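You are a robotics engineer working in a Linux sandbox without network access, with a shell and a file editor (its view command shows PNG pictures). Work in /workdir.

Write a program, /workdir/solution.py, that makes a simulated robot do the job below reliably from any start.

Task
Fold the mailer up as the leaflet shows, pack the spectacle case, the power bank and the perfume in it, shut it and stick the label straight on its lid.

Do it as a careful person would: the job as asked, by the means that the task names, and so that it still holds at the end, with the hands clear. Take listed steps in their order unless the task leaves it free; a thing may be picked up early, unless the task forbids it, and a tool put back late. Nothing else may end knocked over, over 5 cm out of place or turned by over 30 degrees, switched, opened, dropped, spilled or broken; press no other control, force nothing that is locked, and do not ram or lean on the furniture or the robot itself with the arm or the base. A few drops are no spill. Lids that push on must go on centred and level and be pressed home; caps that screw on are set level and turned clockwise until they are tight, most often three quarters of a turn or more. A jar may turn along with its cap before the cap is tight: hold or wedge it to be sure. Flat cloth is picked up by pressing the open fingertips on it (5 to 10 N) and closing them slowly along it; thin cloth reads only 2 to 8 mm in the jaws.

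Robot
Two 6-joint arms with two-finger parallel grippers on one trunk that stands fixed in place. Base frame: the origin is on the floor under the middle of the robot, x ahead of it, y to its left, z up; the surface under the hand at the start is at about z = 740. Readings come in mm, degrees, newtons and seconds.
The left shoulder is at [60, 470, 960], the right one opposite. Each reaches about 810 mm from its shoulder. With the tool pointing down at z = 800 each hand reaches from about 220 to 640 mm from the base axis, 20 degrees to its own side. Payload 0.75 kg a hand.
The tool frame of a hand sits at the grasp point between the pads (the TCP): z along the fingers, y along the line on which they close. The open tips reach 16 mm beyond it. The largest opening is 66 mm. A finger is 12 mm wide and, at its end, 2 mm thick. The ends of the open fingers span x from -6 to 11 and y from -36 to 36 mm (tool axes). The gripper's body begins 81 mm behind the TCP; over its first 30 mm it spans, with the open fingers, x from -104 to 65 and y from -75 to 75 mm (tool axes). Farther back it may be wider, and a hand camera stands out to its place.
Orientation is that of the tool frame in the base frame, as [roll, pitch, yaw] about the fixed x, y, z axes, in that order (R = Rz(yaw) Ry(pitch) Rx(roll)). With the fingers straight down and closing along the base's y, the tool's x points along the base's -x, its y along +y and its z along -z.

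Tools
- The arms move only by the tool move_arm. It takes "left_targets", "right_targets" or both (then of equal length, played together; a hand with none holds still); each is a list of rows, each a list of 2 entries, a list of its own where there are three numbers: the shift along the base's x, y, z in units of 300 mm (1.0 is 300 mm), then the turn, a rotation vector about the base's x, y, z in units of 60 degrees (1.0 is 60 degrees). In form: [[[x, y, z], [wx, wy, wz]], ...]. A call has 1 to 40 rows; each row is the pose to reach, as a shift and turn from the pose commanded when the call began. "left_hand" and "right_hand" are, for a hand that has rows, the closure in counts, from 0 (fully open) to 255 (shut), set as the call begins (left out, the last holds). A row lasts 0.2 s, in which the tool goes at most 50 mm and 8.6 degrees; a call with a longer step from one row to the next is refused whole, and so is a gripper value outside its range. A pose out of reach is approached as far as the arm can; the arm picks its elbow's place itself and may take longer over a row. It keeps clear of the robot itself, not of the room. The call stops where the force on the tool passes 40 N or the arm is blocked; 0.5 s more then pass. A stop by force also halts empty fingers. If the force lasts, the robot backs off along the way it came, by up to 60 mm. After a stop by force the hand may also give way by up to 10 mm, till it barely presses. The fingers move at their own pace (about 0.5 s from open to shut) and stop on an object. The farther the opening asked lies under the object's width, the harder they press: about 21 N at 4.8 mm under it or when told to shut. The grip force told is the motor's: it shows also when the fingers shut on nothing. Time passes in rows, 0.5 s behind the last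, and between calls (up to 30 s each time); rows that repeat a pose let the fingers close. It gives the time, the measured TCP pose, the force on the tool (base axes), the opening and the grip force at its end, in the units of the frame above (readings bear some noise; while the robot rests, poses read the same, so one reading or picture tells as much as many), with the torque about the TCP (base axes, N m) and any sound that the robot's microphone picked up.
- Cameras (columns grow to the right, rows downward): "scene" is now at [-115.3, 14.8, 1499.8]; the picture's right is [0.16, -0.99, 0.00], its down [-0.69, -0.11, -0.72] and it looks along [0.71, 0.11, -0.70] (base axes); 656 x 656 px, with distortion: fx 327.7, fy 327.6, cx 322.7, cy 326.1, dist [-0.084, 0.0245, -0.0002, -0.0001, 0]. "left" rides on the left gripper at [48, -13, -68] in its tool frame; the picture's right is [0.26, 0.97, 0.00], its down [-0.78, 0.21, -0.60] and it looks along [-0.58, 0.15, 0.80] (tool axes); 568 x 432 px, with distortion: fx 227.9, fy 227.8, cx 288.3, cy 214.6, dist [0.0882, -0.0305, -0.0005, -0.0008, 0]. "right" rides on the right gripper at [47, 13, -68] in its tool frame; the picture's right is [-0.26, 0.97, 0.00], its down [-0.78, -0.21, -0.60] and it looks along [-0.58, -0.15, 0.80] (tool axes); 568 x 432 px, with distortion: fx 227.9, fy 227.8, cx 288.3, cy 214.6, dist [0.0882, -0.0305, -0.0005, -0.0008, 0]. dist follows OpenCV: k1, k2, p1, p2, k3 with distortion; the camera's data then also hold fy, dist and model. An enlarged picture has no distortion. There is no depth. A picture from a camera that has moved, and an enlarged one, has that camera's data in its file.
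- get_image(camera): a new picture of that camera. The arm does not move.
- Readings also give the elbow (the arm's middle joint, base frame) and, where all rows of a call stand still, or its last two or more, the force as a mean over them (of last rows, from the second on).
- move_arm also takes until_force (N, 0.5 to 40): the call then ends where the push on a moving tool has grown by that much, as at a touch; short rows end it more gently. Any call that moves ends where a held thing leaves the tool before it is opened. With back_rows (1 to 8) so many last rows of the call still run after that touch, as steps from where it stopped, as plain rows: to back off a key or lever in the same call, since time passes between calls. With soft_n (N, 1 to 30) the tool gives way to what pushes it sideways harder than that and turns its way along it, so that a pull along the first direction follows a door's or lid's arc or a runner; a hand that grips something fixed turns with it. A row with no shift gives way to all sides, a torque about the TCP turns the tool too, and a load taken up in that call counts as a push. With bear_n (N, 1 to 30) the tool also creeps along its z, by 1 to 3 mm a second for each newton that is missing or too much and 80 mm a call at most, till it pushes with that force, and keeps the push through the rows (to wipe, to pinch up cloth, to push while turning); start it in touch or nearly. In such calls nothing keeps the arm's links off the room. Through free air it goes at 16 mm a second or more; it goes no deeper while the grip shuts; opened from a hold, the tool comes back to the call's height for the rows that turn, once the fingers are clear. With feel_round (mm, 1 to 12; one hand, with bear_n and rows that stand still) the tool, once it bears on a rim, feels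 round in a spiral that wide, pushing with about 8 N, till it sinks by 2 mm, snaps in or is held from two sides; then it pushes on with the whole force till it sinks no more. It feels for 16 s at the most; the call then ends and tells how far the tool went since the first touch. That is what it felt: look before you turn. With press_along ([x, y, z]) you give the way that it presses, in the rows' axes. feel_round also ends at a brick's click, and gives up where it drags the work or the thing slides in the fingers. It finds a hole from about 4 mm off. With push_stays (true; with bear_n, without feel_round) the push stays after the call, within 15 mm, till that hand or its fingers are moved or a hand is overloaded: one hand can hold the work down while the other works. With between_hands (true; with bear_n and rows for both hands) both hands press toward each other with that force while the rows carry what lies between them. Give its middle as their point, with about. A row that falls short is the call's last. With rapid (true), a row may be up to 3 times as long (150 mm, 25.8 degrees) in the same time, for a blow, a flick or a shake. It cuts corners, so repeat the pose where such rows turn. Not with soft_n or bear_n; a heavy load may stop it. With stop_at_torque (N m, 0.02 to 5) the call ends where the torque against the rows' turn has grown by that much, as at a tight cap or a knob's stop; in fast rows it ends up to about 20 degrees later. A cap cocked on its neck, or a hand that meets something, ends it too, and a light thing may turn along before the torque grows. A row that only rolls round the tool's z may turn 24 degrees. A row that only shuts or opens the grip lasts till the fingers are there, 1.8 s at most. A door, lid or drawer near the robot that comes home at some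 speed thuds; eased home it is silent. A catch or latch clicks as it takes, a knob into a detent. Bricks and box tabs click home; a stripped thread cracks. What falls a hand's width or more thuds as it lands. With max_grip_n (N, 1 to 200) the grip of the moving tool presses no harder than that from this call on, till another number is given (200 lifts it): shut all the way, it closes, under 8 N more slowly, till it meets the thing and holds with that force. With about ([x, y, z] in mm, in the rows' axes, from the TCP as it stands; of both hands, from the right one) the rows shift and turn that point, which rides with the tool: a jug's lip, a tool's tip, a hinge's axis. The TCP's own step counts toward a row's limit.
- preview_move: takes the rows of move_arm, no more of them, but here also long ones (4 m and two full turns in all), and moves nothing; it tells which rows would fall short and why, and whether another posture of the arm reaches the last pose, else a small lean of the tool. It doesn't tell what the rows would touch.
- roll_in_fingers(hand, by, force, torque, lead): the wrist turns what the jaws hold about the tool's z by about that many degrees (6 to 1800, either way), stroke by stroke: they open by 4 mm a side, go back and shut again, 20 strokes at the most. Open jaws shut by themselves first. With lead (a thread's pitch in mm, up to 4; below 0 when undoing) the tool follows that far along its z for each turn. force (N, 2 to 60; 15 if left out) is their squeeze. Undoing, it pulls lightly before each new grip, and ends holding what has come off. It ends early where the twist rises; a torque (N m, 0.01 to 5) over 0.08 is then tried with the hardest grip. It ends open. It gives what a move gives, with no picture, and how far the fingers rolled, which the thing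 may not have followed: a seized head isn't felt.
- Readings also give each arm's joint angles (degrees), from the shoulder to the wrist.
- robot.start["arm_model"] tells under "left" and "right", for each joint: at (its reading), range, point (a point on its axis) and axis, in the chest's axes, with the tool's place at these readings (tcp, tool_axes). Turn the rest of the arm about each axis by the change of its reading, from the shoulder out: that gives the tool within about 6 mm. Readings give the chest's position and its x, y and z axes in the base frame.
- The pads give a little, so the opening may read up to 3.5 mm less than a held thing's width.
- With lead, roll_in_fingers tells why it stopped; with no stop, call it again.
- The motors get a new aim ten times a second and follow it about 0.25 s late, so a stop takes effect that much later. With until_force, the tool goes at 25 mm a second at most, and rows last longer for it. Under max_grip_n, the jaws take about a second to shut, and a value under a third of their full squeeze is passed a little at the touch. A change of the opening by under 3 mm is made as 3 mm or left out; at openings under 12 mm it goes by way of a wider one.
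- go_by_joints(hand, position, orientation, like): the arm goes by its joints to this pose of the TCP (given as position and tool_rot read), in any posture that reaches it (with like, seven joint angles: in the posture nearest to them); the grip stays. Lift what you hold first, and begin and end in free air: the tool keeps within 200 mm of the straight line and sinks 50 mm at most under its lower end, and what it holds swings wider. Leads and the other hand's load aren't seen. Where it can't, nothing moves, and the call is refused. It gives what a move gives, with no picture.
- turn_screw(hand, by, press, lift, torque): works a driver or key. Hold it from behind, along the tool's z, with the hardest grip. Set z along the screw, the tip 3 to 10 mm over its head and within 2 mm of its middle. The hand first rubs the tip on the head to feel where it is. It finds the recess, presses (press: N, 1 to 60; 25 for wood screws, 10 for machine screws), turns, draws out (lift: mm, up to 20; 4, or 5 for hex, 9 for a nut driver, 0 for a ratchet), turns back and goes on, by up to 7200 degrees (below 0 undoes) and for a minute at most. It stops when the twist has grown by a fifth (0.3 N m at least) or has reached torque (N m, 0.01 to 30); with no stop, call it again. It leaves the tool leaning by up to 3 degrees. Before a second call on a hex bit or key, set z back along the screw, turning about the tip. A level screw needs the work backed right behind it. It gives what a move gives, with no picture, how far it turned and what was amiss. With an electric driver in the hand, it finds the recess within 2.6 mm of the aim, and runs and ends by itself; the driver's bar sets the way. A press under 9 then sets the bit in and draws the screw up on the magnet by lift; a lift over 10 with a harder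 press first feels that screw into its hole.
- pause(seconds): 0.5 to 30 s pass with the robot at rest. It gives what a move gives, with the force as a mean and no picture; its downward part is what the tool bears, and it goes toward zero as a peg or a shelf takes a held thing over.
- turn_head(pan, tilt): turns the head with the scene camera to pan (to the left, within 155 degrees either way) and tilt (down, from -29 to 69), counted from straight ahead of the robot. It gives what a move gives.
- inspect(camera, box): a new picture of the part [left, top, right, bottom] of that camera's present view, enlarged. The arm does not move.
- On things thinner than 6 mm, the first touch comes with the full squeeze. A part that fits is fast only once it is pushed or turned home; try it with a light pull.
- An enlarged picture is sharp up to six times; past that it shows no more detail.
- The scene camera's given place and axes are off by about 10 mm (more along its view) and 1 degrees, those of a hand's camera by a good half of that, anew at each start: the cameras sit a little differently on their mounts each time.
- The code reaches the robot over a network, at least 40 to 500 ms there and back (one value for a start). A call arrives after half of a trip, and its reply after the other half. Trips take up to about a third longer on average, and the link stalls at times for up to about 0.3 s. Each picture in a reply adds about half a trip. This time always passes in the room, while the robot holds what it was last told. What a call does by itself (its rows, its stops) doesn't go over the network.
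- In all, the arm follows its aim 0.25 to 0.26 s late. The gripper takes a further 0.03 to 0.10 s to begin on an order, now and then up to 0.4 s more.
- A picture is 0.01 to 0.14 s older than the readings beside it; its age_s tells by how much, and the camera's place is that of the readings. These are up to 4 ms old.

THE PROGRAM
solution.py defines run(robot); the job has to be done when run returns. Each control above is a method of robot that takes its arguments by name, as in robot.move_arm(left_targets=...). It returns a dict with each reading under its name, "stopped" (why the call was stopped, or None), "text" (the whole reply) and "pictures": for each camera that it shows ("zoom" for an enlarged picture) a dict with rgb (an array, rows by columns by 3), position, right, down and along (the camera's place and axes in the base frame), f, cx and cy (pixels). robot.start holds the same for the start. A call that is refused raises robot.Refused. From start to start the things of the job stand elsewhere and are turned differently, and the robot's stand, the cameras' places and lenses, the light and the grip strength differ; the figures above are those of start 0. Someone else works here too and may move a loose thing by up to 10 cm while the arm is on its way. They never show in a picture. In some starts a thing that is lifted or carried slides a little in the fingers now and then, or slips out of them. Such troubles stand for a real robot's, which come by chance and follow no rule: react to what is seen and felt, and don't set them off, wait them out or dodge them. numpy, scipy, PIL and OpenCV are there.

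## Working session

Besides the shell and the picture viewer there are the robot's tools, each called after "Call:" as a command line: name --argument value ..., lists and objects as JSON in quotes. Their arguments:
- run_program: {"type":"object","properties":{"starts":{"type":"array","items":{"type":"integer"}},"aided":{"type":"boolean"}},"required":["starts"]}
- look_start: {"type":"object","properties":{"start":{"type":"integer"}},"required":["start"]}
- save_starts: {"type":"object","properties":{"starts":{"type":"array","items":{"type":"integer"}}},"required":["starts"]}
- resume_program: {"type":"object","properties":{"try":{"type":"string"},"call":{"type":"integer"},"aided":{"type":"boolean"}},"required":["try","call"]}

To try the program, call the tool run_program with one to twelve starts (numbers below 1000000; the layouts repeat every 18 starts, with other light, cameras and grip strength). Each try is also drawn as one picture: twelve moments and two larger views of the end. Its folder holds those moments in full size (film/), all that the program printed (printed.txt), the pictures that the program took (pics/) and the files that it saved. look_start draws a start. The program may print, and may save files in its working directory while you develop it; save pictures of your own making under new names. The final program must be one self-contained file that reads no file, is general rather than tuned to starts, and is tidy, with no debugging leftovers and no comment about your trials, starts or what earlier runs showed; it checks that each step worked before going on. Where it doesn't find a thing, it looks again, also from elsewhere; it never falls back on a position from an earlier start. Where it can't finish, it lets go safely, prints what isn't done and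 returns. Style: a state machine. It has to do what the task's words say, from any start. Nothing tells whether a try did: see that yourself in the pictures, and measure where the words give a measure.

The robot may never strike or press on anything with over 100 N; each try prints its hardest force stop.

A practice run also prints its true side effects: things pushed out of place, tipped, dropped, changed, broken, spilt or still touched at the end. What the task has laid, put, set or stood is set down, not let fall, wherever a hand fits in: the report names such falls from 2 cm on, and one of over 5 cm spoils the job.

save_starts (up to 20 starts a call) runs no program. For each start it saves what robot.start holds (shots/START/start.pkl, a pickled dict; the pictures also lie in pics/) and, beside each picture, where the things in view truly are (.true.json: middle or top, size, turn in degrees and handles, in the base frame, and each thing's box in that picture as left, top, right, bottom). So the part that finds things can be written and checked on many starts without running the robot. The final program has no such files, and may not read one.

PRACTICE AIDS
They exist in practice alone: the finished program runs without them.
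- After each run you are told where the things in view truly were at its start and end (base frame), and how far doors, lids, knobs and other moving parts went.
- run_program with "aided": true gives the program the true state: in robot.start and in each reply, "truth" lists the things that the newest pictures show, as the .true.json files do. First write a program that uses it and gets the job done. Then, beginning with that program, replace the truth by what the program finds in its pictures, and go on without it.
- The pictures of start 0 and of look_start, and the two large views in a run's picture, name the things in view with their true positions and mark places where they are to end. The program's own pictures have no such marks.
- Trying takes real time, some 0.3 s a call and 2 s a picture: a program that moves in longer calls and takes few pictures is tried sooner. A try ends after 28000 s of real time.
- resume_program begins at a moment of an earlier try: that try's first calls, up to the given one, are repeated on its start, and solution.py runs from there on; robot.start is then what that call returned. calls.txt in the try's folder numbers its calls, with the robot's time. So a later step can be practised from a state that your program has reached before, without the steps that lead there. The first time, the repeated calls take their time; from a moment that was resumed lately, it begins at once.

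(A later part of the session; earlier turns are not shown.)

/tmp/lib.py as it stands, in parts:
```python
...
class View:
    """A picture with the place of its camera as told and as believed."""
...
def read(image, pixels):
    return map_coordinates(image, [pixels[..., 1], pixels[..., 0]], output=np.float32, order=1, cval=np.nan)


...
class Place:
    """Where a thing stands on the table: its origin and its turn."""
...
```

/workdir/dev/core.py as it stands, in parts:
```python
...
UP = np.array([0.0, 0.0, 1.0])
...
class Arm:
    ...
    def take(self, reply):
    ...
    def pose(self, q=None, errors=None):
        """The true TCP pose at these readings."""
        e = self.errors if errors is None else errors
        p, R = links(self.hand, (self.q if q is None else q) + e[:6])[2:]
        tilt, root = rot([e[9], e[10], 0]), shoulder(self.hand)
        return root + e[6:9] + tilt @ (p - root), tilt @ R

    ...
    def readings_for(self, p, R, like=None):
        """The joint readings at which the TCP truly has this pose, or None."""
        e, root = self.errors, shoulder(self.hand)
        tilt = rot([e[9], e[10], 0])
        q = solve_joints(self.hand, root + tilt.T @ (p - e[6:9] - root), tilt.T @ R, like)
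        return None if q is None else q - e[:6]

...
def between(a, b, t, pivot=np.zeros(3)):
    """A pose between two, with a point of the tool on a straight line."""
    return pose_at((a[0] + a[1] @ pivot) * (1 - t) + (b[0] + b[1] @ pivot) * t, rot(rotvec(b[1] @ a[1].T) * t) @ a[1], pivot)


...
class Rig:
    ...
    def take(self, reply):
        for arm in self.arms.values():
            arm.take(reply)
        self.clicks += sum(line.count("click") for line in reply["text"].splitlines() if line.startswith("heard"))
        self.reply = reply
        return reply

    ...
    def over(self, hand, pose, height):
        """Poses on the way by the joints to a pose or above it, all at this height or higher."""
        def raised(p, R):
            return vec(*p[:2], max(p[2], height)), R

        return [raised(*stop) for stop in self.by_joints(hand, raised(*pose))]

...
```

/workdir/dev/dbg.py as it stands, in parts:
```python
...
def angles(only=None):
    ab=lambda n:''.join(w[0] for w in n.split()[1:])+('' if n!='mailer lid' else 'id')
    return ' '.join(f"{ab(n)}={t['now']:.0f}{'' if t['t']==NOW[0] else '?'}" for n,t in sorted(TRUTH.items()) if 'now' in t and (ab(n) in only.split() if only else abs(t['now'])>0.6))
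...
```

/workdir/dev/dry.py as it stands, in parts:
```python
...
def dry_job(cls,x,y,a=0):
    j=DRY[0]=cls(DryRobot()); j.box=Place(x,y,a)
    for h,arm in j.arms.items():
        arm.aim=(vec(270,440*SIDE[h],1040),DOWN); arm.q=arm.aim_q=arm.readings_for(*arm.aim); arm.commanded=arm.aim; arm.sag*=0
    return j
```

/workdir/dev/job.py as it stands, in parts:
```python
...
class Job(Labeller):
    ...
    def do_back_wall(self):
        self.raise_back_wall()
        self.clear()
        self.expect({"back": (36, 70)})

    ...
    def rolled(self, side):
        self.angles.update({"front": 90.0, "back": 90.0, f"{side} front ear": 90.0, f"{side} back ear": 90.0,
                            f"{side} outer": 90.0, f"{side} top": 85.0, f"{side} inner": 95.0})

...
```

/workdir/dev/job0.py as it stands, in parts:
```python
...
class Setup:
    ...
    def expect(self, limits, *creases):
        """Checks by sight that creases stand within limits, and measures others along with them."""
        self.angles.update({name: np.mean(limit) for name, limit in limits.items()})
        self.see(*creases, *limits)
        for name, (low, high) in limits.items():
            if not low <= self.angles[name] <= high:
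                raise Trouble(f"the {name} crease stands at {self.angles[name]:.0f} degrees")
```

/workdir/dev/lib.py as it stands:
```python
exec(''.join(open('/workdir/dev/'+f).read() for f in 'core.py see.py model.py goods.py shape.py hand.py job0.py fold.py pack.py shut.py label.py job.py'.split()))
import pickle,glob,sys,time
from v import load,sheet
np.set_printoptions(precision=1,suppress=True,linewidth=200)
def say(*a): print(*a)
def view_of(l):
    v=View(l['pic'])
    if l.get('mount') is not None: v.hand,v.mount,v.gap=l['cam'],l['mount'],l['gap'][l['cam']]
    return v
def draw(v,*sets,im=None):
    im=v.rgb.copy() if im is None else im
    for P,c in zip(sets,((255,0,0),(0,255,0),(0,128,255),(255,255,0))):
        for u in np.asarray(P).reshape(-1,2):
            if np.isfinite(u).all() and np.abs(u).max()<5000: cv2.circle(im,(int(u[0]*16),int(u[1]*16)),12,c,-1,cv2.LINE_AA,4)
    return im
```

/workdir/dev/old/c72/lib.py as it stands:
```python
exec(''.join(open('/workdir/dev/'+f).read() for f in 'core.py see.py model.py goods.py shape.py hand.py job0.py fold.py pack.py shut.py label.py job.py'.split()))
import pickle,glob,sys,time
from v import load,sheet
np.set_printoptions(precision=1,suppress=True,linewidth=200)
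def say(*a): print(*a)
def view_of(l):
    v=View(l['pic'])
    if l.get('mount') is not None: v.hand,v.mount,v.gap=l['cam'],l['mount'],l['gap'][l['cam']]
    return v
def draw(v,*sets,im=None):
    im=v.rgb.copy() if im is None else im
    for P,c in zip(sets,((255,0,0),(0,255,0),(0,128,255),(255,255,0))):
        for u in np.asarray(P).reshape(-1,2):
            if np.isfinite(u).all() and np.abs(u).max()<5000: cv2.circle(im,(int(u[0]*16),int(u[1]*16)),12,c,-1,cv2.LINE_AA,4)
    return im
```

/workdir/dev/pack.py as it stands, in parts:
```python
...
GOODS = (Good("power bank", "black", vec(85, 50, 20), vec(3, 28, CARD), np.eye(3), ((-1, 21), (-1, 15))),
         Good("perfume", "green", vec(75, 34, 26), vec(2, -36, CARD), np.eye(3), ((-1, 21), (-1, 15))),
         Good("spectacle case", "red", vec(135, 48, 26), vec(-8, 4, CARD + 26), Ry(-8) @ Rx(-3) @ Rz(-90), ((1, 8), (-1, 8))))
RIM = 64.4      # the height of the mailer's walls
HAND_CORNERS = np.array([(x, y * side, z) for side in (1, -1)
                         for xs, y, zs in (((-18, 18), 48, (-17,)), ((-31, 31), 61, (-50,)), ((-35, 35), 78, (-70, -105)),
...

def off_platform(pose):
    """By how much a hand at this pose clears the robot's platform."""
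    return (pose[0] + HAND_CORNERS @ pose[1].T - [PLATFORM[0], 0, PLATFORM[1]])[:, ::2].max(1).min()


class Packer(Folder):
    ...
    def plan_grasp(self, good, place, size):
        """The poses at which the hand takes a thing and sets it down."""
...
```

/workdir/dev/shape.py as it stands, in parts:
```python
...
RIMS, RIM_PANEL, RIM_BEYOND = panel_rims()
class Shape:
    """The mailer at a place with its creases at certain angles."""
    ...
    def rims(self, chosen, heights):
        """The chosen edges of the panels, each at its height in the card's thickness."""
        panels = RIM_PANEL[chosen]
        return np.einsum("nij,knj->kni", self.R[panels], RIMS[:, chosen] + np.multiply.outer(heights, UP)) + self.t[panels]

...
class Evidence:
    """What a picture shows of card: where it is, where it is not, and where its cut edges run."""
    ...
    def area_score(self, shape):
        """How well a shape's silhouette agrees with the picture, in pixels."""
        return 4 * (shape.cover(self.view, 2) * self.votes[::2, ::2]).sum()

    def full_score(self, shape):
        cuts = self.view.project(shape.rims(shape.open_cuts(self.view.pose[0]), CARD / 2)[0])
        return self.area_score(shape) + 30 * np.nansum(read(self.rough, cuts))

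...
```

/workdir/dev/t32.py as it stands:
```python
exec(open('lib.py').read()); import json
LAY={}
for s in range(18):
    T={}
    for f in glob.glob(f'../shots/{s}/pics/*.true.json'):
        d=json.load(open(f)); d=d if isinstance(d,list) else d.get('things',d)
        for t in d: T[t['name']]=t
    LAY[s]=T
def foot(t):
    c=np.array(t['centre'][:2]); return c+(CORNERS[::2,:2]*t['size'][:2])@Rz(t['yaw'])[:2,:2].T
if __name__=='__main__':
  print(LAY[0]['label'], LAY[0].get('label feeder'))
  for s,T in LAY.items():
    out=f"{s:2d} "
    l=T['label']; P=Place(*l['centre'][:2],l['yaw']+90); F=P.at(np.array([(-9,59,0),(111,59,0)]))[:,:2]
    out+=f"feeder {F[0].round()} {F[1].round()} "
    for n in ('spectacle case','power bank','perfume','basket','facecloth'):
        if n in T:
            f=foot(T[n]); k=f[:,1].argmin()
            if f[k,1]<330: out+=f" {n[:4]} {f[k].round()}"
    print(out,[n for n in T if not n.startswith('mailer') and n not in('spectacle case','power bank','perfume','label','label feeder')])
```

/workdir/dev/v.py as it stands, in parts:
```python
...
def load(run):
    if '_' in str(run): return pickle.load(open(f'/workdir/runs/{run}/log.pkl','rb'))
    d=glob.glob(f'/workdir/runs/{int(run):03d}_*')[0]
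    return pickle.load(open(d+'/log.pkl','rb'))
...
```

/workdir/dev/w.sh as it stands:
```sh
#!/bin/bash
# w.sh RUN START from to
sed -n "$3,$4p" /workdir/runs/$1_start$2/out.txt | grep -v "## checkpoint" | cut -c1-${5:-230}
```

```bash
cd /workdir/dev; for s in 0 3 7 16; do echo == $s; grep -n " r84 \| r72 \| r61 \|squeezed.*wt=\|click" ../runs/072_start$s/out.txt | sed -E 's/ (bw|fw|lbe|lfe|rbe|rfe|llw|rlw|lid)=[-0-9?]+//g' | cut -c1-170; done
```

```text
== 0
81:   r84 45 l [-10.1  60.6  83.4] F [-1.6  2.7  2.4] g 66.0 liw=18 low=90 lwt=56 [397.  45. -14.] t 0
82:   r72 46 l [-10.9  80.5  69.7] F [ 1.3 -0.1  2.9] g 66.0 liw=25 low=70 lwt=85 [397.  45. -14.] t 0
83:   r61 47 l [-10.7  80.3  66.9] F [-5.6  3.3 22.9] g 66.0 liw=56 low=72 lwt=60 [397.  45. -14.] t 0
90:   squeezed 52 l [-6.4 93.  27.6] F [ 1.1 -1.6  0.8] g 18.6 liw=81 low=89 lwt=85 [398.  44. -14.] t 0
93:   TEXT 268 heard: click, click
107:   r84 58 r [-13.9  60.3  80.3] F [-3.5  3.5  3.4] g 66.0 liw=100 low=90 lwt=80 riw=5 row=90 rwt=75 [394. 106.  15.] t 0
108:   r72 59 r [-14.6  74.9  71.3] F [ 4.7 -4.   5. ] g 66.0 liw=100 low=90 lwt=80 riw=11 row=76 rwt=93 [394. 106.  15.] t 0
109:   r61 60 r [-14.4  75.6  63. ] F [ 5.  -5.6 12.8] g 66.0 liw=100 low=90 lwt=80 riw=75 row=80 rwt=49 [394. 106.  15.] t 0
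116:   squeezed 65 r [-7.  95.2 25.3] F [ 2.3 -2.2 -1.2] g 8.4 liw=100 low=90 lwt=81 riw=108 row=90 rwt=72 [394. 108.  15.] t 0
119:   TEXT 320 heard: click, click
174:   squeezed 88 l [ 52.9  55.1 116.8] F [ 5.3 -3.7  0.2] g 6.4 liw=98? low=90? lwt=81 riw=100 row=90 rwt=79 [386.  16.  -1.] t 0
184:   squeezed 90 r [ 57.   56.3 123.1] F [ 4.4 -1.  -0.3] g 6.6 liw=98 low=90 lwt=81 riw=100? row=90? rwt=79 [386.  16.   0.] t 0
== 3
86:   r84 53 l [-11.3  60.6  82.3] F [-3.7  2.1  3.7] g 65.9 liw=25 low=90 lwt=53 [385.  -4. -16.] t 0
87:   r72 54 l [-11.8  80.2  70. ] F [ 0.7 -1.9  5.6] g 65.9 liw=32 low=72 lwt=78 [385.  -4. -16.] t 0
88:   r61 55 l [-11.8  77.2  66.8] F [-0.9 -1.3 19.6] g 65.9 liw=57 low=77 lwt=59 [385.  -4. -16.] t 0
95:   squeezed 60 l [-7.1 92.2 27.4] F [ 1.5 -1.9  2.5] g 14.8 liw=98 low=89 lwt=74 [385.  -4. -16.] t 0
97:   TEXT 315 heard: click, click
111:   r84 66 r [-13.8  58.2  81.9] F [-3.2  2.6  3.8] g 65.5 liw=100 low=90 lwt=81 riw=6 row=90 rwt=68 [395.  78.  17.] t 0
112:   r72 67 r [-14.   77.9  70.9] F [ 2.8 -2.3  4.3] g 65.9 liw=100 low=90 lwt=81 riw=10 row=71 rwt=96 [395.  78.  17.] t 0
113:   r61 68 r [-13.9  77.5  67.7] F [-3.5  0.9 20.6] g 65.9 liw=100 low=90 lwt=81 riw=33 row=72 rwt=78 [395.  78.  17.] t 0
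120:   squeezed 73 r [-7.3 89.4 30.2] F [ 4.6 -5.  -1.1] g 18.8 liw=99 low=90 lwt=82 riw=78 row=89 rwt=88 [395.  78.  17.] t 0
123:   TEXT 366 heard: click, click
== 7
87:   r84 53 l [-11.9  60.6  82.8] F [-3.   1.9  4.1] g 65.7 liw=23 low=90 lwt=55 [389. -14. -17.] t 0
88:   r72 54 l [-12.1  79.5  71.3] F [ 2.  -2.7  6. ] g 66.1 liw=30 low=72 lwt=80 [389. -14. -17.] t 0
89:   r61 55 l [-11.8  77.5  67.9] F [-0.3 -2.3 18.9] g 66.1 liw=59 low=76 lwt=58 [389. -14. -17.] t 0
96:   squeezed 60 l [-8.1 93.4 27.6] F [ 0.4 -2.6  1.3] g 8.5 liw=110 low=90 lwt=70 [389. -15. -17.] t 0
99:   TEXT 321 heard: click, click
113:   r84 66 r [-10.6  59.   84. ] F [-3.   2.3  1.8] g 66.1 liw=100 low=90 lwt=80 riw=4 row=87 rwt=69 [399.  81.  16.] t 0
114:   r72 67 r [-10.8  80.2  71.3] F [ 1.4 -1.   3.9] g 66.1 liw=100 low=90 lwt=80 riw=8 row=65 rwt=98 [399.  81.  16.] t 0
115:   r61 68 r [-10.4  80.   69.3] F [-2.5  1.8 20.3] g 66.1 liw=100 low=90 lwt=80 riw=25 row=66 rwt=85 [399.  81.  16.] t 0
122:   squeezed 73 r [-6.3 88.8 30. ] F [ 3.3 -3.7  0.7] g 17.5 liw=100 low=90 lwt=80 riw=83 row=89 rwt=84 [399.  82.  17.] t 0
125:   TEXT 372 heard: click, click
== 16
87:   r84 52 l [-12.4  60.6  82.7] F [-2.8  1.5  1.9] g 66.0 liw=29 low=86 lwt=53 [393.  -6. -16.] t 0
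88:   r72 53 l [-14.8  79.7  69.5] F [ 0.7 -1.6  3.4] g 66.0 liw=36 low=71 lwt=76 [393.  -6. -16.] t 0
89:   r61 54 l [-14.8  79.5  67.7] F [-8.2  5.3 23.7] g 66.0 liw=54 low=73 lwt=62 [393.  -6. -16.] t 0
96:   squeezed 59 l [-8.8 93.3 27.2] F [ 1.1 -1.2 -1.5] g 8.5 liw=110 low=90 lwt=70 [394.  -7. -17.] t 0
99:   TEXT 319 heard: click, click
113:   r84 65 r [-10.6  60.5  83.8] F [-2.9  2.   3.2] g 65.7 liw=98 low=90 lwt=82 riw=5 row=84 rwt=75 [391.  78.  16.] t 0
114:   r72 66 r [-12.3  78.6  72.1] F [ 2.4 -2.8  4.9] g 66.0 liw=98 low=90 lwt=82 riw=8 row=66 rwt=98 [391.  78.  16.] t 0
115:   r61 67 r [-12.2  78.6  69.9] F [-5.   4.2 22.3] g 66.0 liw=98 low=90 lwt=82 riw=29 row=67 rwt=82 [391.  78.  16.] t 0
122:   squeezed 72 r [-2.6 88.2 37.5] F [ 6.9 -7.   2. ] g 17.6 liw=98 low=90 lwt=82 riw=73 row=89 rwt=90 [391.  78.  16.] t 0
125:   TEXT 370 heard: click, click
```

```bash
cd /workdir/dev && F='s/ (bw|fw|lbe|lfe|rbe|rfe|liw|riw|low|row|lwt|rwt)=[-0-9?]+//g'; ./w.sh 072 3 128 162 400 | sed -E "$F" | cut -c1-170; echo; ./w.sh 072 7 144 162 400| sed -E "$F" | cut -c1-170; echo;  ./w.sh 072 16 155 180 400| sed -E "$F" | cut -c1-170; echo; ./w.sh 072 0 176 210 400| sed -E "$F" | cut -c1-170
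```

```text
## 16 pack the power bank 542.0 llw=9 lid=8?
   seek power bank None 0.9 [439.1 396.8 740. ] 168
   fit 130 0.9 [-1.7  1.6  0. ] [-1.7  4.8  0. ] -2.6
   fit 40 0.8 [-6.4  0.7  0. ] [-17.5  18.2   0. ] -0.1
   fit 130 0.8 [-3.4  1.9  0. ] [-34.8  29.1   0. ] -0.4
   fit 130 0.9 [-1.6  1.7  0. ] [-0.7  0.1  0. ] -0.0
   fit 40 0.9 [-3.6  1.6  0. ] [ 1.1 -0.2  0. ] -0.1
   down [1.4 0.2 0.6] [ 1.6 -0.4  2. ]
   down [2.4 0.2 0.4] [-0.2 -0.9  1.2]
   down [ 3.3 -0.1  0.6] [-2.3  0.6  1.9]
   gripped l [  7.9 430.9   4.8] F [-1.5  0.7  3. ] g 49.8
   over 81 l [ 0.6 28.3 81.3] F [-2.   2.8 -1.5] g 49.8 llw=9 lid=8 [388.  20.   1.] t 0
   set 82 l [ 2.4 31.3  5.8] F [-2.1  4.4  7.4] g 49.8 llw=9? lid=8 [388.  19.   1.] t 0
   see 83 [386.9  18.2   1. ] [-1.1  0.2  0.4] 0.002 lid=7/8? tilt 0
   packed 0.6
## 17 pack the perfume 593.5 llw=9 lid=8?
   seek perfume None 0.7 [317.7 364.3 740. ] 0
   fit 130 0.6 [-9.6  1.6  0. ] [-1.7  5.3  0. ] -0.6
   fit 40 0.8 [-2.4  2.5  0. ] [0.1 0.2 0. ] 0.6
   down [ 0.  -0.3 -1. ] [-0.7  0.1  1.6]
   down [-0.2 -0.5 -1.6] [ 0.7 -0.1  1.6]
   down [ 0.7 -0.7 -0.1] [-1.1  0.6  1. ]
   gripped l [-63.3 354.7  11.9] F [-1.9  0.6  3.3] g 33.6
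   STOP 435 stopped in row 6 (left hand): the held thing left the tool; the commanded pose is now the measured one
   TEXT 435 stopped in row 6 (left hand): the held thing left the tool; the commanded pose is now the measured one
TROUBLE pack the perfume: stopped in row 6 (left hand): the held thing left the tool; the commanded pose is now the measured one
   trouble 87 l [-61.2 354.8 102.9] F [ 0.1 -0.1 -1.6] g 23.4 llw=9 lid=8 [388.  18.   1.] t 0
   STOP 442 stopped in row 2 (left hand): the force on the tool passed its limit at 40 N (the readings are from after the stop); the commanded pose is now the measured on
TROUBLE pack the perfume: stopped in row 2 (left hand): the force on the tool passed its limit at 40 N (the readings are from after the stop); the commanded pose is now t
   trouble 88 l [-62.9 354.3  29. ] F [-0.6  1.  10.1] g 0.0 llw=9 lid=8? [388.  18.   1.] t 0
   STOP 448 stopped in row 2 (left hand): the force on the tool passed its limit at 42 N (the readings are from after the stop); the commanded pose is now the measured on
END pack the perfume llw=9 lid=8?
real 1251 robot 626.3 calls 448

## 17 pack the perfume 644.4 llw=9 lid=7?
   seek perfume None 0.8 [548.7 363.4 740. ] 60
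   fit 130 0.7 [-2.   0.8  0. ] [-2.4  3.7  0. ] 0.3
   fit 40 0.8 [-3.2 -0.1  0. ] [0.1 0.  0. ] -0.3
   down [ 2.1 -1.3  0.6] [-1.6  0.   2. ]
   down [ 1.  -1.4  0.5] [0.9 0.  1.8]
   down [ 1.7 -1.5  1.5] [-0.8  0.   2. ]
   gripped l [164.7 346.7   8.6] F [1.  0.3 3.4] g 33.5
   over 84 l [  1.3 -34.9  87.3] F [-2.6  4.6 -1.1] g 33.5 llw=9 lid=11 tf=1 [ 305. -113.   27.] t 0
   STOP 443 stopped in row 2 (left hand): the force on the tool passed its limit at 46 N (the readings are from after the stop); the commanded pose is now the measured on
TROUBLE pack the perfume: stopped in row 2 (left hand): the force on the tool passed its limit at 46 N (the readings are from after the stop); the commanded pose is now t
   trouble 85 l [ -1.6 -55.4  69. ] F [-1.1  4.3  0.9] g 33.7 llw=8 lid=24 tf=1 [ 312. -116.   24.] t 0
   set 86 l [163.1 346.9  12.8] F [-0.  -0.5  1.5] g 33.7 llw=8? lid=11? [ 337. -122.   12.] t 0
   see 87 [349.2 -75.6 -34.3] [ 12.2  46.4 -46.1] 0.374 lid=18/9 tilt 0
   see 88 [ 336.9 -120.3   12. ] [-0.1  1.7  0.2] 0.001 lid=9/9 tilt 0
## 18 pack the perfume 712.2 llw=8? lid=9
   seek perfume None 0.7 [547.  362.9 740. ] 60
TROUBLE pack the perfume: no grasp reaches the perfume

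   packed 0.5
## 18 pack the spectacle case 793.3 llw=8 lid=8? rlw=-1
   seek spectacle case None 0.8 [304.4 331.3 740. ] 78
   fit 130 0.6 [ 6.1 -6.8  0. ] [-2.6 -4.1  0. ] -2.7
   fit 40 0.6 [-2.3 -2.7  0. ] [  7.5 -11.    0. ] 9.6
   fit 40 0.6 [-1.1  0.3  0. ] [-0.1 -1.1  0. ] -17.9
   fit 130 0.6 [-5.  -2.3  0. ] [3.2 8.3 0. ] -1.0
   fit 40 0.6 [-2.6 -1.7  0. ] [-3.7 -8.4  0. ] 19.2
   fit 130 0.6 [-0.8 -3.1  0. ] [ 0.6 10.4  0. ] -19.6
TROUBLE pack the spectacle case: the spectacle case does not lie still
   trouble 93 l [-74.5 294.  166.5] F [-0.6  0.8 -1.9] g 65.5 llw=8 lid=8 rlw=-1? [380.  20.   0.] t 0
   see 94 [383.   19.7   0.6] [ 3.  -0.3  0.6] 0.000 lid=8/8? tilt 0
## 19 pack the spectacle case 822.7 llw=8 lid=8? rlw=-1
   seek spectacle case None 0.8 [304.4 331.4 740. ] 78
   fit 130 0.7 [-10.8  -3.2   0. ] [13.8 -9.2  0. ] -2.9
   fit 40 0.6 [-1.4 -2.9  0. ] [-9.9 -8.1  0. ] -8.7
   fit 40 0.5 [-7.6  1.4  0. ] [ 5.1 -3.6  0. ] 8.6
   fit 40 0.5 [-9.5  2.8  0. ] [ 2.9 -0.9  0. ] -0.0
   down [-0.4  0.  -1.9] [ 0.5 -0.4  1.1]
   down [-0.6  0.3 -1.8] [ 0.8 -1.2  1.1]
   down [ 0.1 -0.2 -1.9] [ 1.4 -1.3  1.8]
   gripped l [-65.6 293.7  33.3] F [-0.7  0.4  0.1] g 0.4
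TROUBLE pack the spectacle case: the spectacle case is not between the fingers
   trouble 100 l [-65.6 293.7  33.3] F [-0.7  0.4  0.1] g 0.4 llw=8 lid=8? rlw=-1 [380.  20.   0.] t 0

## 20 fold the right wing 689.4 llw=90 lid=4?
   held l [-13.   23.7  52. ] F [ 1.7 -2.7  9. ] g 0.0
   behind r [ 87.8 123.5 122.9] F [-0.6  1.2  0.3] g 66.0
   led r [ 38.7 123.7 117.2] F [ 5.7 -1.1 -4.3] g 65.4
   led r [ 26.4 115.8 115.5] F [-1.1  5.9  2.1] g 65.6
   led r [ 11.2  85.7 116.5] F [-3.5  3.   1.5] g 66.0
   led r [ 32.   62.7 122.5] F [-3.2  3.1  0.3] g 66.0
   squeezed 90 r [ 57.   56.3 123.1] F [ 4.4 -1.  -0.3] g 6.6 llw=90? rlw=172 [386.  16.   0.] t 0
   see 91 [381.4  21.3  -0.1] [-4.6  5.3  0.2] 0.000 lid=3/3? right wing=90/91 tilt 0
## 21 fold the tuck 733.3 llw=90 lid=3? rlw=91
   rolled 92 l [ 17.5  65.5 175.4] F [-1.2 -1.   0.3] g 2.2 llw=90 lid=8 rlw=91 tf=90 [386.  16.   0.] t 0
   see 93 [383.3  21.4  -0.4] [-2.7  5.4 -0.1] 0.000 lid=7/5 tuck=44/46? tilt 0
## 22 shut the lid 761.9 llw=90 lid=5 rlw=91 tf=46?
   above l [ 44.8 -24.4 199. ] F [ 6.3 -5.6  2.4] g 60.4
   steer(20, np.float64(51.2263061402223)) 94 l [ 18.6 -22.7 181. ] F [ 5.4 -4.3  0.4] g 60.2 llw=90? lid=17 rlw=91 tf=57 [386.  16.   0.] t 0
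   steer(42, np.float64(59.2263061402223)) 95 l [-24.3 -22.3 139.7] F [-1.5  0.4  2.1] g 57.2 llw=90 lid=41 rlw=97 tf=63 [386.  16.   0.] t 0
   steer(46, 80) 96 l [-27.9 -22.5 125.1] F [ 0.4 -4.3  3.3] g 52.0 llw=90 lid=46 rlw=98 tf=84 [386.  16.   0.] t 0
   steer(46, 92) 97 l [-25.6 -22.2 122.1] F [-0.6 -6.2  2.5] g 47.6 llw=90 lid=47 rlw=97 tf=96 [386.  16.   0.] t 0
   steer(46, 104) 98 l [-21.8 -22.  119.9] F [-1.2 -5.2  2.1] g 43.2 llw=90 lid=48 rlw=96 tf=110 [386.  16.   0.] t 0
   steer(46, 114) 99 l [-19.  -21.9 116.8] F [-2.9 -5.7  2.7] g 38.8 llw=90 lid=50 rlw=96 tf=123 [386.  16.   0.] t 0
   steer(59, 113) 100 l [-21.7 -17.8 100.6] F [-0.8 -1.6  5.5] g 37.6 llw=90 lid=53 rlw=96 tf=129 [387.  16.  -1.] t 0
   steer(64, 111) 101 l [-22.5 -17.2  94.1] F [-1.4 -2.   3.6] g 39.2 llw=90 lid=57 rlw=96 tf=129 [387.  16.  -1.] t 0
   steer(69, 108) 102 l [-22.5 -16.4  87.2] F [-0.9 -1.1  4.2] g 41.2 llw=90 lid=60 rlw=96 tf=130 [387.  17.  -1.] t 0
   turned l [-32.8 -16.7  94.4] F [-0.   5.6  2.9] g 41.6
   down l [-17.9 -16.2  92.8] F [ 5.  -4.8  0.5] g 66.0
   down l [-24.  -16.   80.9] F [ 2.  -0.2  3.1] g 66.0
   down l [-26.1 -16.1  69.9] F [ 2.1 -0.5  4.2] g 66.0
   down l [-27.  -15.8  63.7] F [-0.3  3.2 13. ] g 66.0
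   down l [-27.  -15.9  63.5] F [-2.1  6.2 21.1] g 65.8
   see 103 [381.1  23.    0. ] [-4.9  5.   0.3] 0.000 lid=77/91? tilt 0
TROUBLE shut the lid: the lid crease stands at 77 degrees
   trouble 104 l [-18.8 276.5 160.7] F [ 2.7 -0.9 -1.3] g 65.6 llw=90 lid=91? rlw=91? tf=88? [386.  18.   0.] t 0
```

```bash
cd /workdir/dev && cat ov.py; cat v.py | head -40; python3 - <<'EOF'
import pickle
for s,a,b in ((7,78,89),(16,84,101),(0,103,106)):
    L=pickle.load(open(f'../runs/072_start{s}/log.pkl','rb'))
    print(s,[(i,l['name'],l.get('cam')) for i,l in enumerate(L) if a<=i<b])
EOF
sed -n 128,145p ../runs/072_start7/out.txt | cut -c1-120
```

```text
# ov.py run_start:idx ... -> overlays
__name__='x'; exec(open('t30.py').read())
ims=[];names=[];C={}
for a in sys.argv[3:]:
    r,i=a.split(':'); r=r.replace('_','_start'); L=C[r]=C.get(r) or load(r); l=L[int(i)]; v=View(l['pic'])
    ims.append(overlay(v,Shape(Place(*l['shape'][0]),l['shape'][1])) if 'shape' in l else v.rgb); names.append(a+' '+l['name'])
sheet(ims,int(sys.argv[1]),int(sys.argv[2]),'/workdir/pics/v.png',names)
import sys,pickle,glob,numpy as np,cv2
from PIL import Image
sys.path.insert(0,'/workdir/dev')
def load(run):
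    if '_' in str(run): return pickle.load(open(f'/workdir/runs/{run}/log.pkl','rb'))
    d=glob.glob(f'/workdir/runs/{int(run):03d}_*')[0]
    return pickle.load(open(d+'/log.pkl','rb'))
def sheet(ims,cols,w,out,names=None):
    T=[]
    for i,im in enumerate(ims):
        im=cv2.resize(np.ascontiguousarray(im),(w,int(im.shape[0]*w/im.shape[1])),interpolation=cv2.INTER_AREA)
        if names: cv2.putText(im,str(names[i]),(3,14),cv2.FONT_HERSHEY_SIMPLEX,0.5,(255,255,0),1,cv2.LINE_AA)
        T.append(im)
    rows=[]
    for i in range(0,len(T),cols):
        r=T[i:i+cols]; h=max(t.shape[0] for t in r)
        r=[np.pad(t,((0,h-t.shape[0]),(0,0),(0,0))) for t in r]+[np.zeros((h,w,3),np.uint8)]*(cols-len(r))
        rows.append(np.hstack(r))
    Image.fromarray(np.vstack(rows)).save(out)
if __name__=='__main__':
    L=load(sys.argv[1]); cols=int(sys.argv[2]); w=int(sys.argv[3])
    idx=eval(sys.argv[4]) if len(sys.argv)>4 else range(len(L))
    sheet([L[i]['pic']['rgb'] for i in idx],cols,w,'/workdir/pics/v.png',[f"{i} {L[i]['name']}" for i in idx])
    print(len(L))
7 [(78, 'over', 'scene'), (79, 'set', 'scene'), (80, 'see e power bank', 'scene'), (81, 'pack the perfume', 'scene'), (82, 'pack the perfume', 'left'), (83, 'pack the perfume', 'left'), (84, 'over', 'scene'), (85, 'trouble', 'scene'), (86, 'set', 'scene'), (87, 'see  the perfume', 'scene'), (88, 'see  the perfume', 'scene')]
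16 [(84, 'set', 'scene'), (85, 'see  the perfume', 'scene'), (86, 'pack the spectacle case', 'scene'), (87, 'pack the spectacle case', 'left'), (88, 'pack the spectacle case', 'left'), (89, 'pack the spectacle case', 'left'), (90, 'pack the spectacle case', 'left'), (91, 'pack the spectacle case', 'left'), (92, 'pack the spectacle case', 'left'), (93, 'trouble', 'scene'), (94, 'see ectacle case', 'scene'), (95, 'pack the spectacle case', 'scene'), (96, 'pack the spectacle case', 'left'), (97, 'pack the spectacle case', 'left'), (98, 'pack the spectacle case', 'left'), (99, 'pack the spectacle case', 'left'), (100, 'trouble', 'scene')]
0 [(103, 'see shut the lid', 'scene'), (104, 'trouble', 'scene'), (105, 'see shut the lid', 'scene')]
## 15 place the mailer 579.7 bw=86? fw=89 lbe=90 lfe=90 liw=100 llw=9 low=90 lwt=81 lid=8? rbe=90? rfe=90? riw=99? row=9
   see 74 [385.1  22.1   0.8] [-1.9  0.1  0.8] 0.001 lid=7/7? left outer=89/90 right outer=90/90 tilt 0
## checkpoint 16 387 594.4
## 16 pack the power bank 594.4 bw=86? fw=89? lbe=90 lfe=90 liw=99 llw=9 low=90 lwt=80 lid=7? rbe=90? rfe=90? riw=99? ro
   seek power bank None 0.9 [540.8 274.2 740. ] 6
   fit 130 0.7 [-10.   -2.5   0. ] [-0.3  3.7  0. ] 0.0
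   fit 40 0.8 [ 5.1 -0.4  0. ] [-0.7  0.2  0. ] -0.1
   down [-1.6 -0.  -0.2] [-3.7  1.2  2.7]
   down [-2.6  0.4 -2.1] [-2.1  1.   2.4]
   down [-3.6  1.8 -3.7] [-1.4 -0.1  1.3]
   gripped l [164.8 253.9   8.1] F [-1.6  1.1  3.5] g 49.9
   over 78 l [ 2.1 28.1 81.8] F [ 1.6 -0.8 -0.8] g 49.9 bw=89 fw=89 lbe=90 lfe=90 liw=99 llw=9 low=90 lwt=80 lid=7 rbe=9
   set 79 l [ 1.7 30.1  8.4] F [-3.5  4.4  9.2] g 50.0 bw=89 fw=89 lbe=90 lfe=90 liw=99 llw=9? low=90 lwt=80 lid=7 rbe=9
   see 80 [385.1  22.1   0.7] [-1.9  1.1  0.7] 0.002 lid=7/7? tilt 0
   packed 0.6
## checkpoint 17 420 644.4
## 17 pack the perfume 644.4 bw=89? fw=89? lbe=90 lfe=90 liw=99 llw=9 low=90 lwt=80 lid=7? rbe=90? rfe=90? riw=99? row=9
   seek perfume None 0.8 [548.7 363.4 740. ] 60
```

```bash
cd /workdir/dev && python3 ov.py 5 380 072_7:80 072_7:83 072_7:84 072_7:85 072_16:86 072_16:87 072_16:88 072_16:89 072_16:100 072_0:103
```

```text
(no output)
```

View /workdir/pics/v.png

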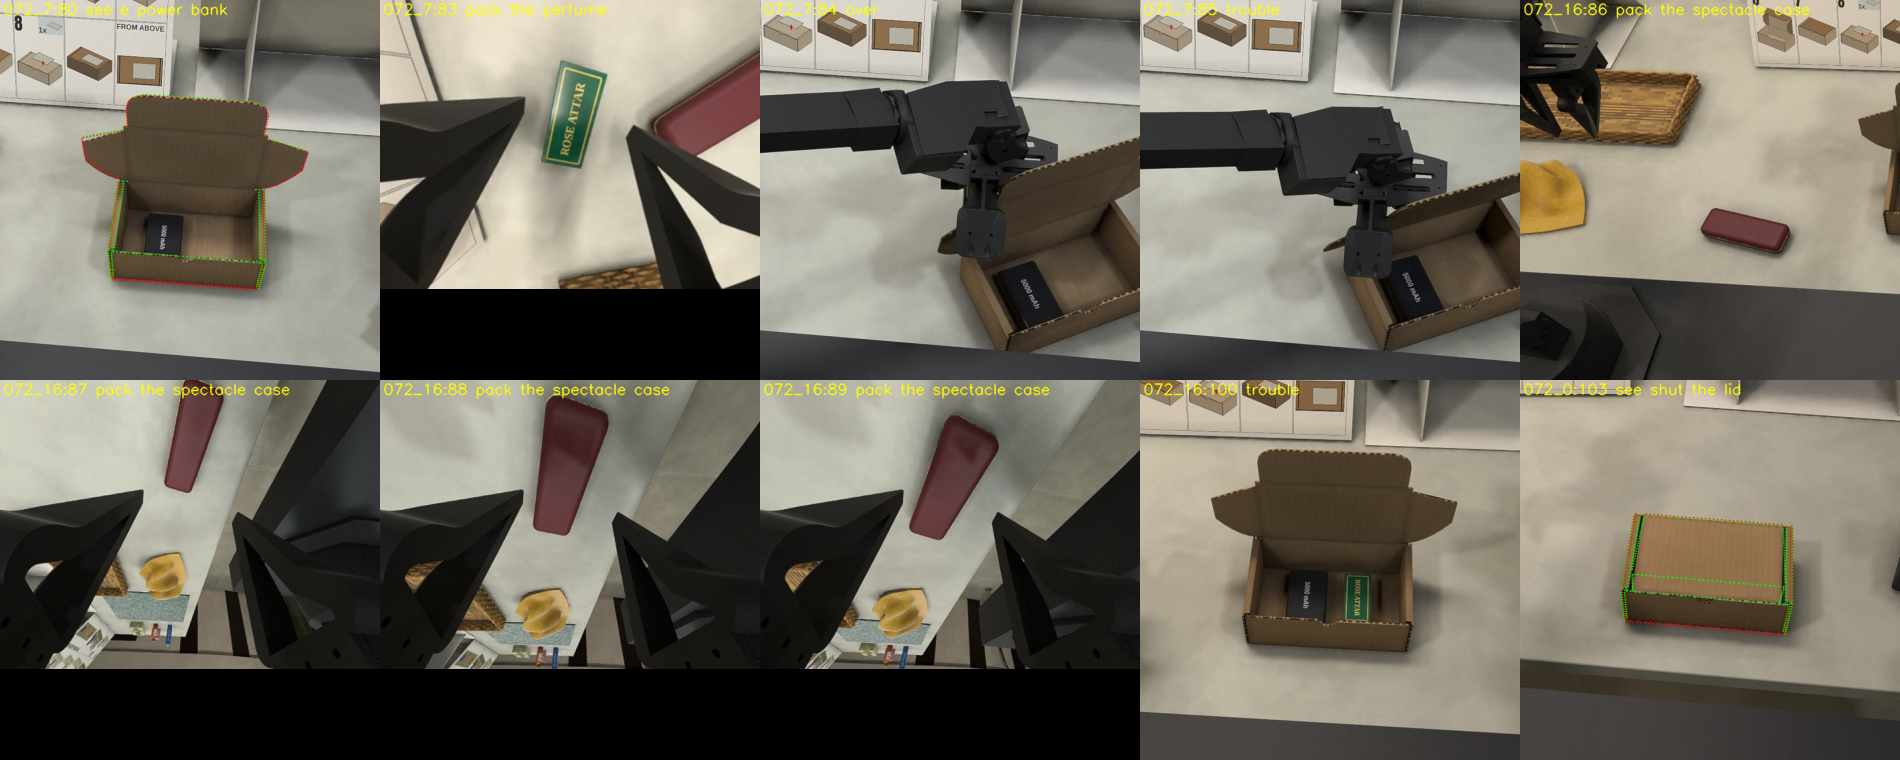

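```bash
cd /workdir/dev && python3 v.py 072_start8 1 10 "[0]" >/dev/null; python3 ov.py 4 450 072_8:28 072_8:29 072_8:31 072_8:32; for s in 0 3 5 7 16; do grep -m1 -A3 "level" ../runs/072_start$s/out.txt | cut -c1-150; done; grep -h "swept.*bw=1\|swept.*bw=9" ../runs/071_*/out.txt | grep -v fw= | cut -c1-150
```

```text
   level 3.2 [228.7 102.3   5.6]
   under l [211.5 107.8   3.9] F [ 6.2 -2.3 -1.4] g 66.0
   swept 23 l [ 26.6 103.   96.8] F [ 9.2 -1.9  6.5] g 66.0 bw=97 llw=26 lid=18 [326.  25.  20.] t 0
   see 24 [321.5  27.5  20.1] [-3.5  4.5  0.2] 0.004 back=36/43? tilt 0
   level 4.5 [230.4 101.2   8.6]
   under l [211.5 104.3   7.8] F [ 5.2 -3.  -2.8] g 65.9
   swept 30 l [ 24.4 100.5  96.8] F [6.4 1.9 7.5] g 65.9 bw=97 llw=28 lid=24 [314.  -7.  21.] t 0
   see 31 [313.6  -7.8  21.7] [-0.4  0.2  0.1] 0.018 back=46/44? tilt 0
   level 3.4 [229.8 102.3   7.6]
   under l [213.9 108.8   5.6] F [ 6.4 -3.1 -2.9] g 66.0
   swept 26 l [ 24.7 104.9  95.7] F [6.6 0.3 5.5] g 66.0 bw=100 llw=25 lid=16 [311.  -4.  22.] t 0
   see 27 [312.5   0.3  23.1] [2.5 6.3 1. ] 0.018 back=47/44? tilt 0
   level 3.8 [229.4 102.    6.5]
   under l [211.2 103.    7.9] F [ 5.3 -3.  -2.9] g 66.1
   swept 29 l [23.6 99.4 97.5] F [5.7 1.4 7.6] g 66.1 bw=98 llw=25 lid=21 [308. -14.  23.] t 0
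   see 30 [306.7 -14.6  23.6] [-0.3  0.4  0.2] 0.012 back=47/44? tilt 0
   level 3.5 [229.4 100.9   8.5]
   under l [210.8 104.1   7.3] F [ 5.5 -5.1 -3.7] g 66.0
   swept 29 l [ 23.7 102.4  96. ] F [ 6.  -0.2  6.6] g 66.0 bw=97 llw=28 lid=21 [311.  -4.  21.] t 0
   see 30 [314.1  -3.9  21.1] [4.1 1.1 0.3] 0.010 back=55/45? tilt 0
   swept 20 l [ 27.1 102.3  99.1] F [ 8.6 -3.2  5.6] g 66.0 bw=97 llw=25 lid=17 [326.   2.  18.] t 0
   swept 24 l [ 24.4 105.1  93.6] F [ 7.6 -0.7  4.5] g 65.9 bw=102 llw=26 lid=14 [316.  -3.  19.] t 0
   swept 22 l [24.4 98.9 97. ] F [ 5.9  5.1 12.2] g 66.0 bw=94 llw=32 lid=33 [298.   2.  25.] t 0
   swept 28 l [ 22.2 101.4  97.1] F [ 4.6 -0.5  5.5] g 66.1 bw=95 llw=27 lid=30 [307.  -8.  22.] t 0
   swept 27 l [ 21.4 100.   95.9] F [5.1 1.5 8.5] g 66.0 bw=94 llw=30 lid=32 [316. -11.  22.] t 0
```

View /workdir/pics/v.png

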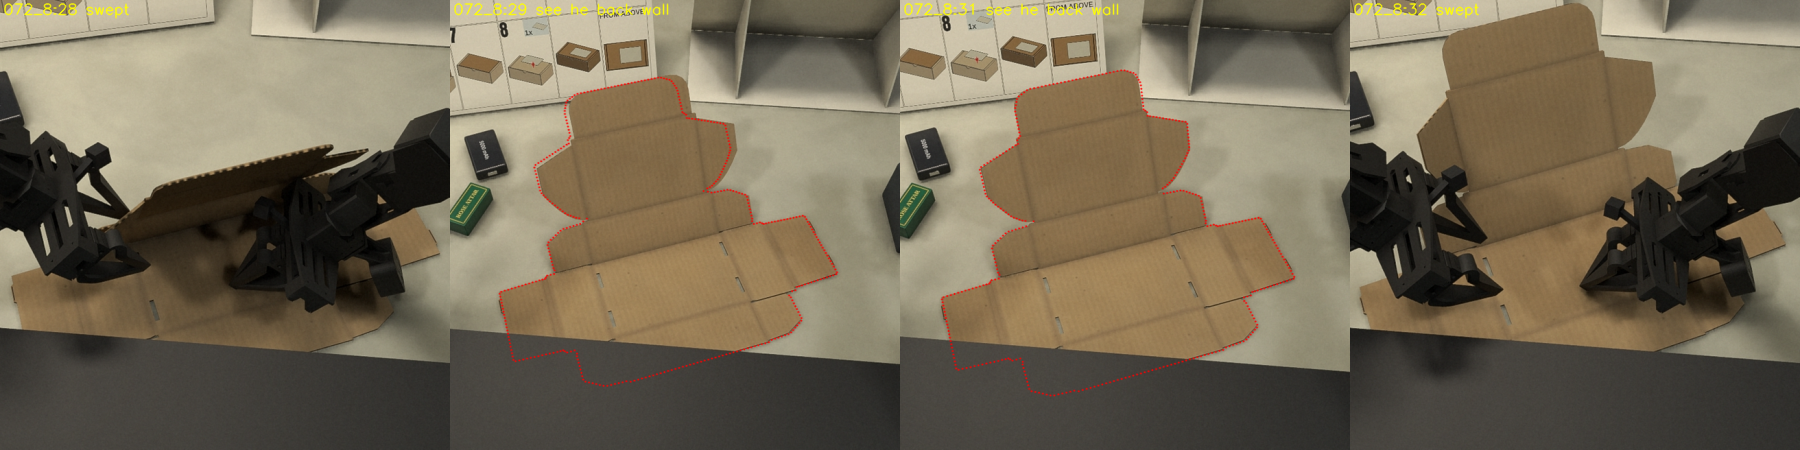

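```bash
cd /workdir/dev && cat > t35.py <<'EOF'
exec(open('lib.py').read())
for r,i in (('072_start8',29),('072_start0',24),('072_start16',30),('072_start5',27)):
    l=load(r)[i]; v=View(l['pic']); E=Evidence(v); P=Place(*l['shape'][0]); A=dict(l['shape'][1])
    for lid in (A['lid'],7):
        out=[]
        for b in range(28,64,4):
            s=Shape(P,{**A,'back':b,'lid':lid,'left wing':9 if lid==7 else 0}); a=E.area_score(s); out.append((b,a,E.full_score(s)-a))
        m=max(o[1] for o in out); print(r,round(lid),' '.join(f'{b}:{a-m:.0f}{c:+.0f}' for b,a,c in out))
EOF
python3 t35.py
```

```text
072_start8 3 28:-1188+0 32:-164+0 36:-76+0 40:-488+0 44:-300+0 48:0+0 52:-224+0 56:-360-4 60:-1420-8
072_start8 7 28:-648+0 32:-296+0 36:-680+0 40:-720+0 44:0+0 48:-196+0 52:-292+0 56:-1044-4 60:-3840-315
072_start0 3 28:-1552+0 32:-416+0 36:0+0 40:-888+0 44:-2096+0 48:-3296+0 52:-3824+0 56:-4452+0 60:-5180-6
072_start0 7 28:-920+0 32:0+0 36:-700+0 40:-1648+0 44:-2860+0 48:-3696+0 52:-4096+0 56:-4956-0 60:-6548-125
072_start16 7 28:-920+0 32:-1436+0 36:-1824+0 40:-1992+0 44:-1424+0 48:-840+0 52:-492+0 56:0-3 60:-2328-263
072_start16 7 28:-752+0 32:-1324+0 36:-1644+0 40:-1856+0 44:-1200+0 48:-612+0 52:-200+0 56:0-3 60:-2408-308
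072_start5 3 28:-1852+0 32:-788+0 36:-304+0 40:-292+0 44:0+0 48:-212+0 52:-668+0 56:-1304-6 60:-3024-37
072_start5 7 28:-1412+0 32:-552+0 36:-520+0 40:-360+0 44:0+0 48:-548+0 52:-1004+0 56:-2268-25 60:-4908-335
```

```bash
cd /workdir/dev && python3 - <<'EOF'
def sub(f,a,b,n=1):
    s=open(f).read(); assert s.count(a)>=1,(f,a); open(f,'w').write(s.replace(a,b) if n==0 else s.replace(a,b,n))
sub('job.py','self.expect({"back": (36, 70)})','self.expect({"back": (26, 70)})')
s=open('pack.py').read()
a=s.index('HAND_CORNERS = '); b=s.index('def off_platform')
s=s[:a]+'''# The hand as boxes in the tool's axes: lower and upper fingers, rail, motor, camera and wrist.
HAND_PARTS = np.array([((-18, -48, -50), (18, 48, -17)), ((-31, -61, -70), (31, 61, -50)), ((-35, -78, -105), (35, 78, -70)),
                       ((-104, -25, -135), (-35, 25, -85)), ((35, -25, -85), (65, 25, -60)), ((-38, -38, -215), (38, 38, -105))], float)
HAND_CORNERS = np.array([corner for part in HAND_PARTS for corner in product(*part.T)])


def off_points(pose, points):
    """By how much a hand at this pose clears some points."""
    local = (points - pose[0]) @ pose[1]
    return np.maximum(HAND_PARTS[:, None, 0] - local, local - HAND_PARTS[:, None, 1]).max(2).min()


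'''+s[b:]
open('pack.py','w').write(s)
EOF
cat > t36.py <<'EOF'
exec(open('t32.py').read().split("if __name__")[0]); exec(open('dry.py').read()); say=lambda *a:None
for s,T in LAY.items():
    out=f'{s:2d}'
    for g in GOODS:
        j=dry_job(Job,384,21,0); j.angles.update(back=89,front=90,lid=7); j.rolled('left'); j.rolled('right'); rig=j.rig; arm=j.arms['left']
        P=Shape(j.box,j.angles).rims(RIM_PANEL>=0,0.0)[0]
        pl=Place(*T[g.name]['centre'][:2],T[g.name]['yaw'])
        try: take,(p,R)=j.plan_grasp(g,pl,g.size)
        except Trouble: out+=' NOGRASP'; continue
        arm.aim=(take[0]+UP*90,take[1]); arm.aim_q=arm.readings_for(*arm.aim)
        rim = p + UP * (70 - g.slot[2]) + j.box.way(-0.5 * g.slot[2], 0, 0); beside = rim + j.box.way(-45, 150, 18)
        way=rig.over('left',(beside,R),beside[2]); W=[between(a,b,t) for a,b in zip([arm.aim]+way,way) for t in (.33,.66,1)]
        out+=f" | {take[0][:2].round()} take {min(off_points((take[0]+UP*u,take[1]),P) for u in (0,45,90,130)):4.0f} way {min(off_points(w,P) for w in W):4.0f}"
    print(out)
EOF
python3 t36.py
```

```text
 0 | [577. 445.] take  230 way   19 | [448. 591.] take  250 way    8 | [399. 483.] take  241 way   42
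 1 | [493. 329.] take   97 way    3 | [345. 470.] take  223 way   21 | [303. 360.] take  122 way   46
 2 | [508. 314.] take   78 way   20 | [426. 436.] take  193 way   11 | [279. 336.] take  126 way   47
 3 | [448. 403.] take  161 way   17 | [325. 370.] take  111 way   24 | [224. 362.] take  130 way   47
 4 | [499. 303.] take   77 way   -1 | [414. 393.] take   95 way   13 | [264. 383.] take  120 way   47
 5 | [430. 329.] take   16 way   15 | [271. 329.] take   78 way   39 | [339. 519.] take  236 way   47
 6 | [576. 505.] take  169 way   18 | [420. 357.] take  118 way    8 | [461. 479.] take  185 way   32
 7 | [540. 279.] take   32 way    6 | [552. 375.] take  156 way   -7 | [407. 369.] take  118 way   36
 8 | [517. 290.] take   42 way    8 | [416. 290.] take   39 way    3 | [365. 406.] take  167 way   39
 9 | [507. 297.] take   80 way    9 | [399. 401.] take  125 way   20 | [260. 422.] take  147 way   47
10 | [527. 362.] take  138 way   14 | [385. 366.] take   52 way   20 | [266. 435.] take  184 way   47
11 | [325. 471.] take  156 way   41 | [506. 339.] take   96 way  -11 | [307. 332.] take   75 way   46
12 | [379. 291.] take   -3 way    6 | [483. 319.] take   68 way   -6 | [270. 401.] take  149 way   47
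13 | [479. 286.] take   52 way    3 | [465. 378.] take  115 way    8 | [338. 346.] take   78 way   47
14 | [391. 309.] take    7 way   12 | [468. 440.] take  172 way    9 | [257. 350.] take  109 way   47
15 | [484. 298.] take   39 way   -3 | [535. 451.] take  215 way   -7 | [298. 432.] take  159 way   47
16 | [335. 466.] take  219 way   39 | [441. 434.] take  155 way   10 | [306. 337.] take   95 way   44
17 | [478. 308.] take   83 way   19 | [421. 455.] take  177 way   12 | [269. 385.] take  126 way   47
```

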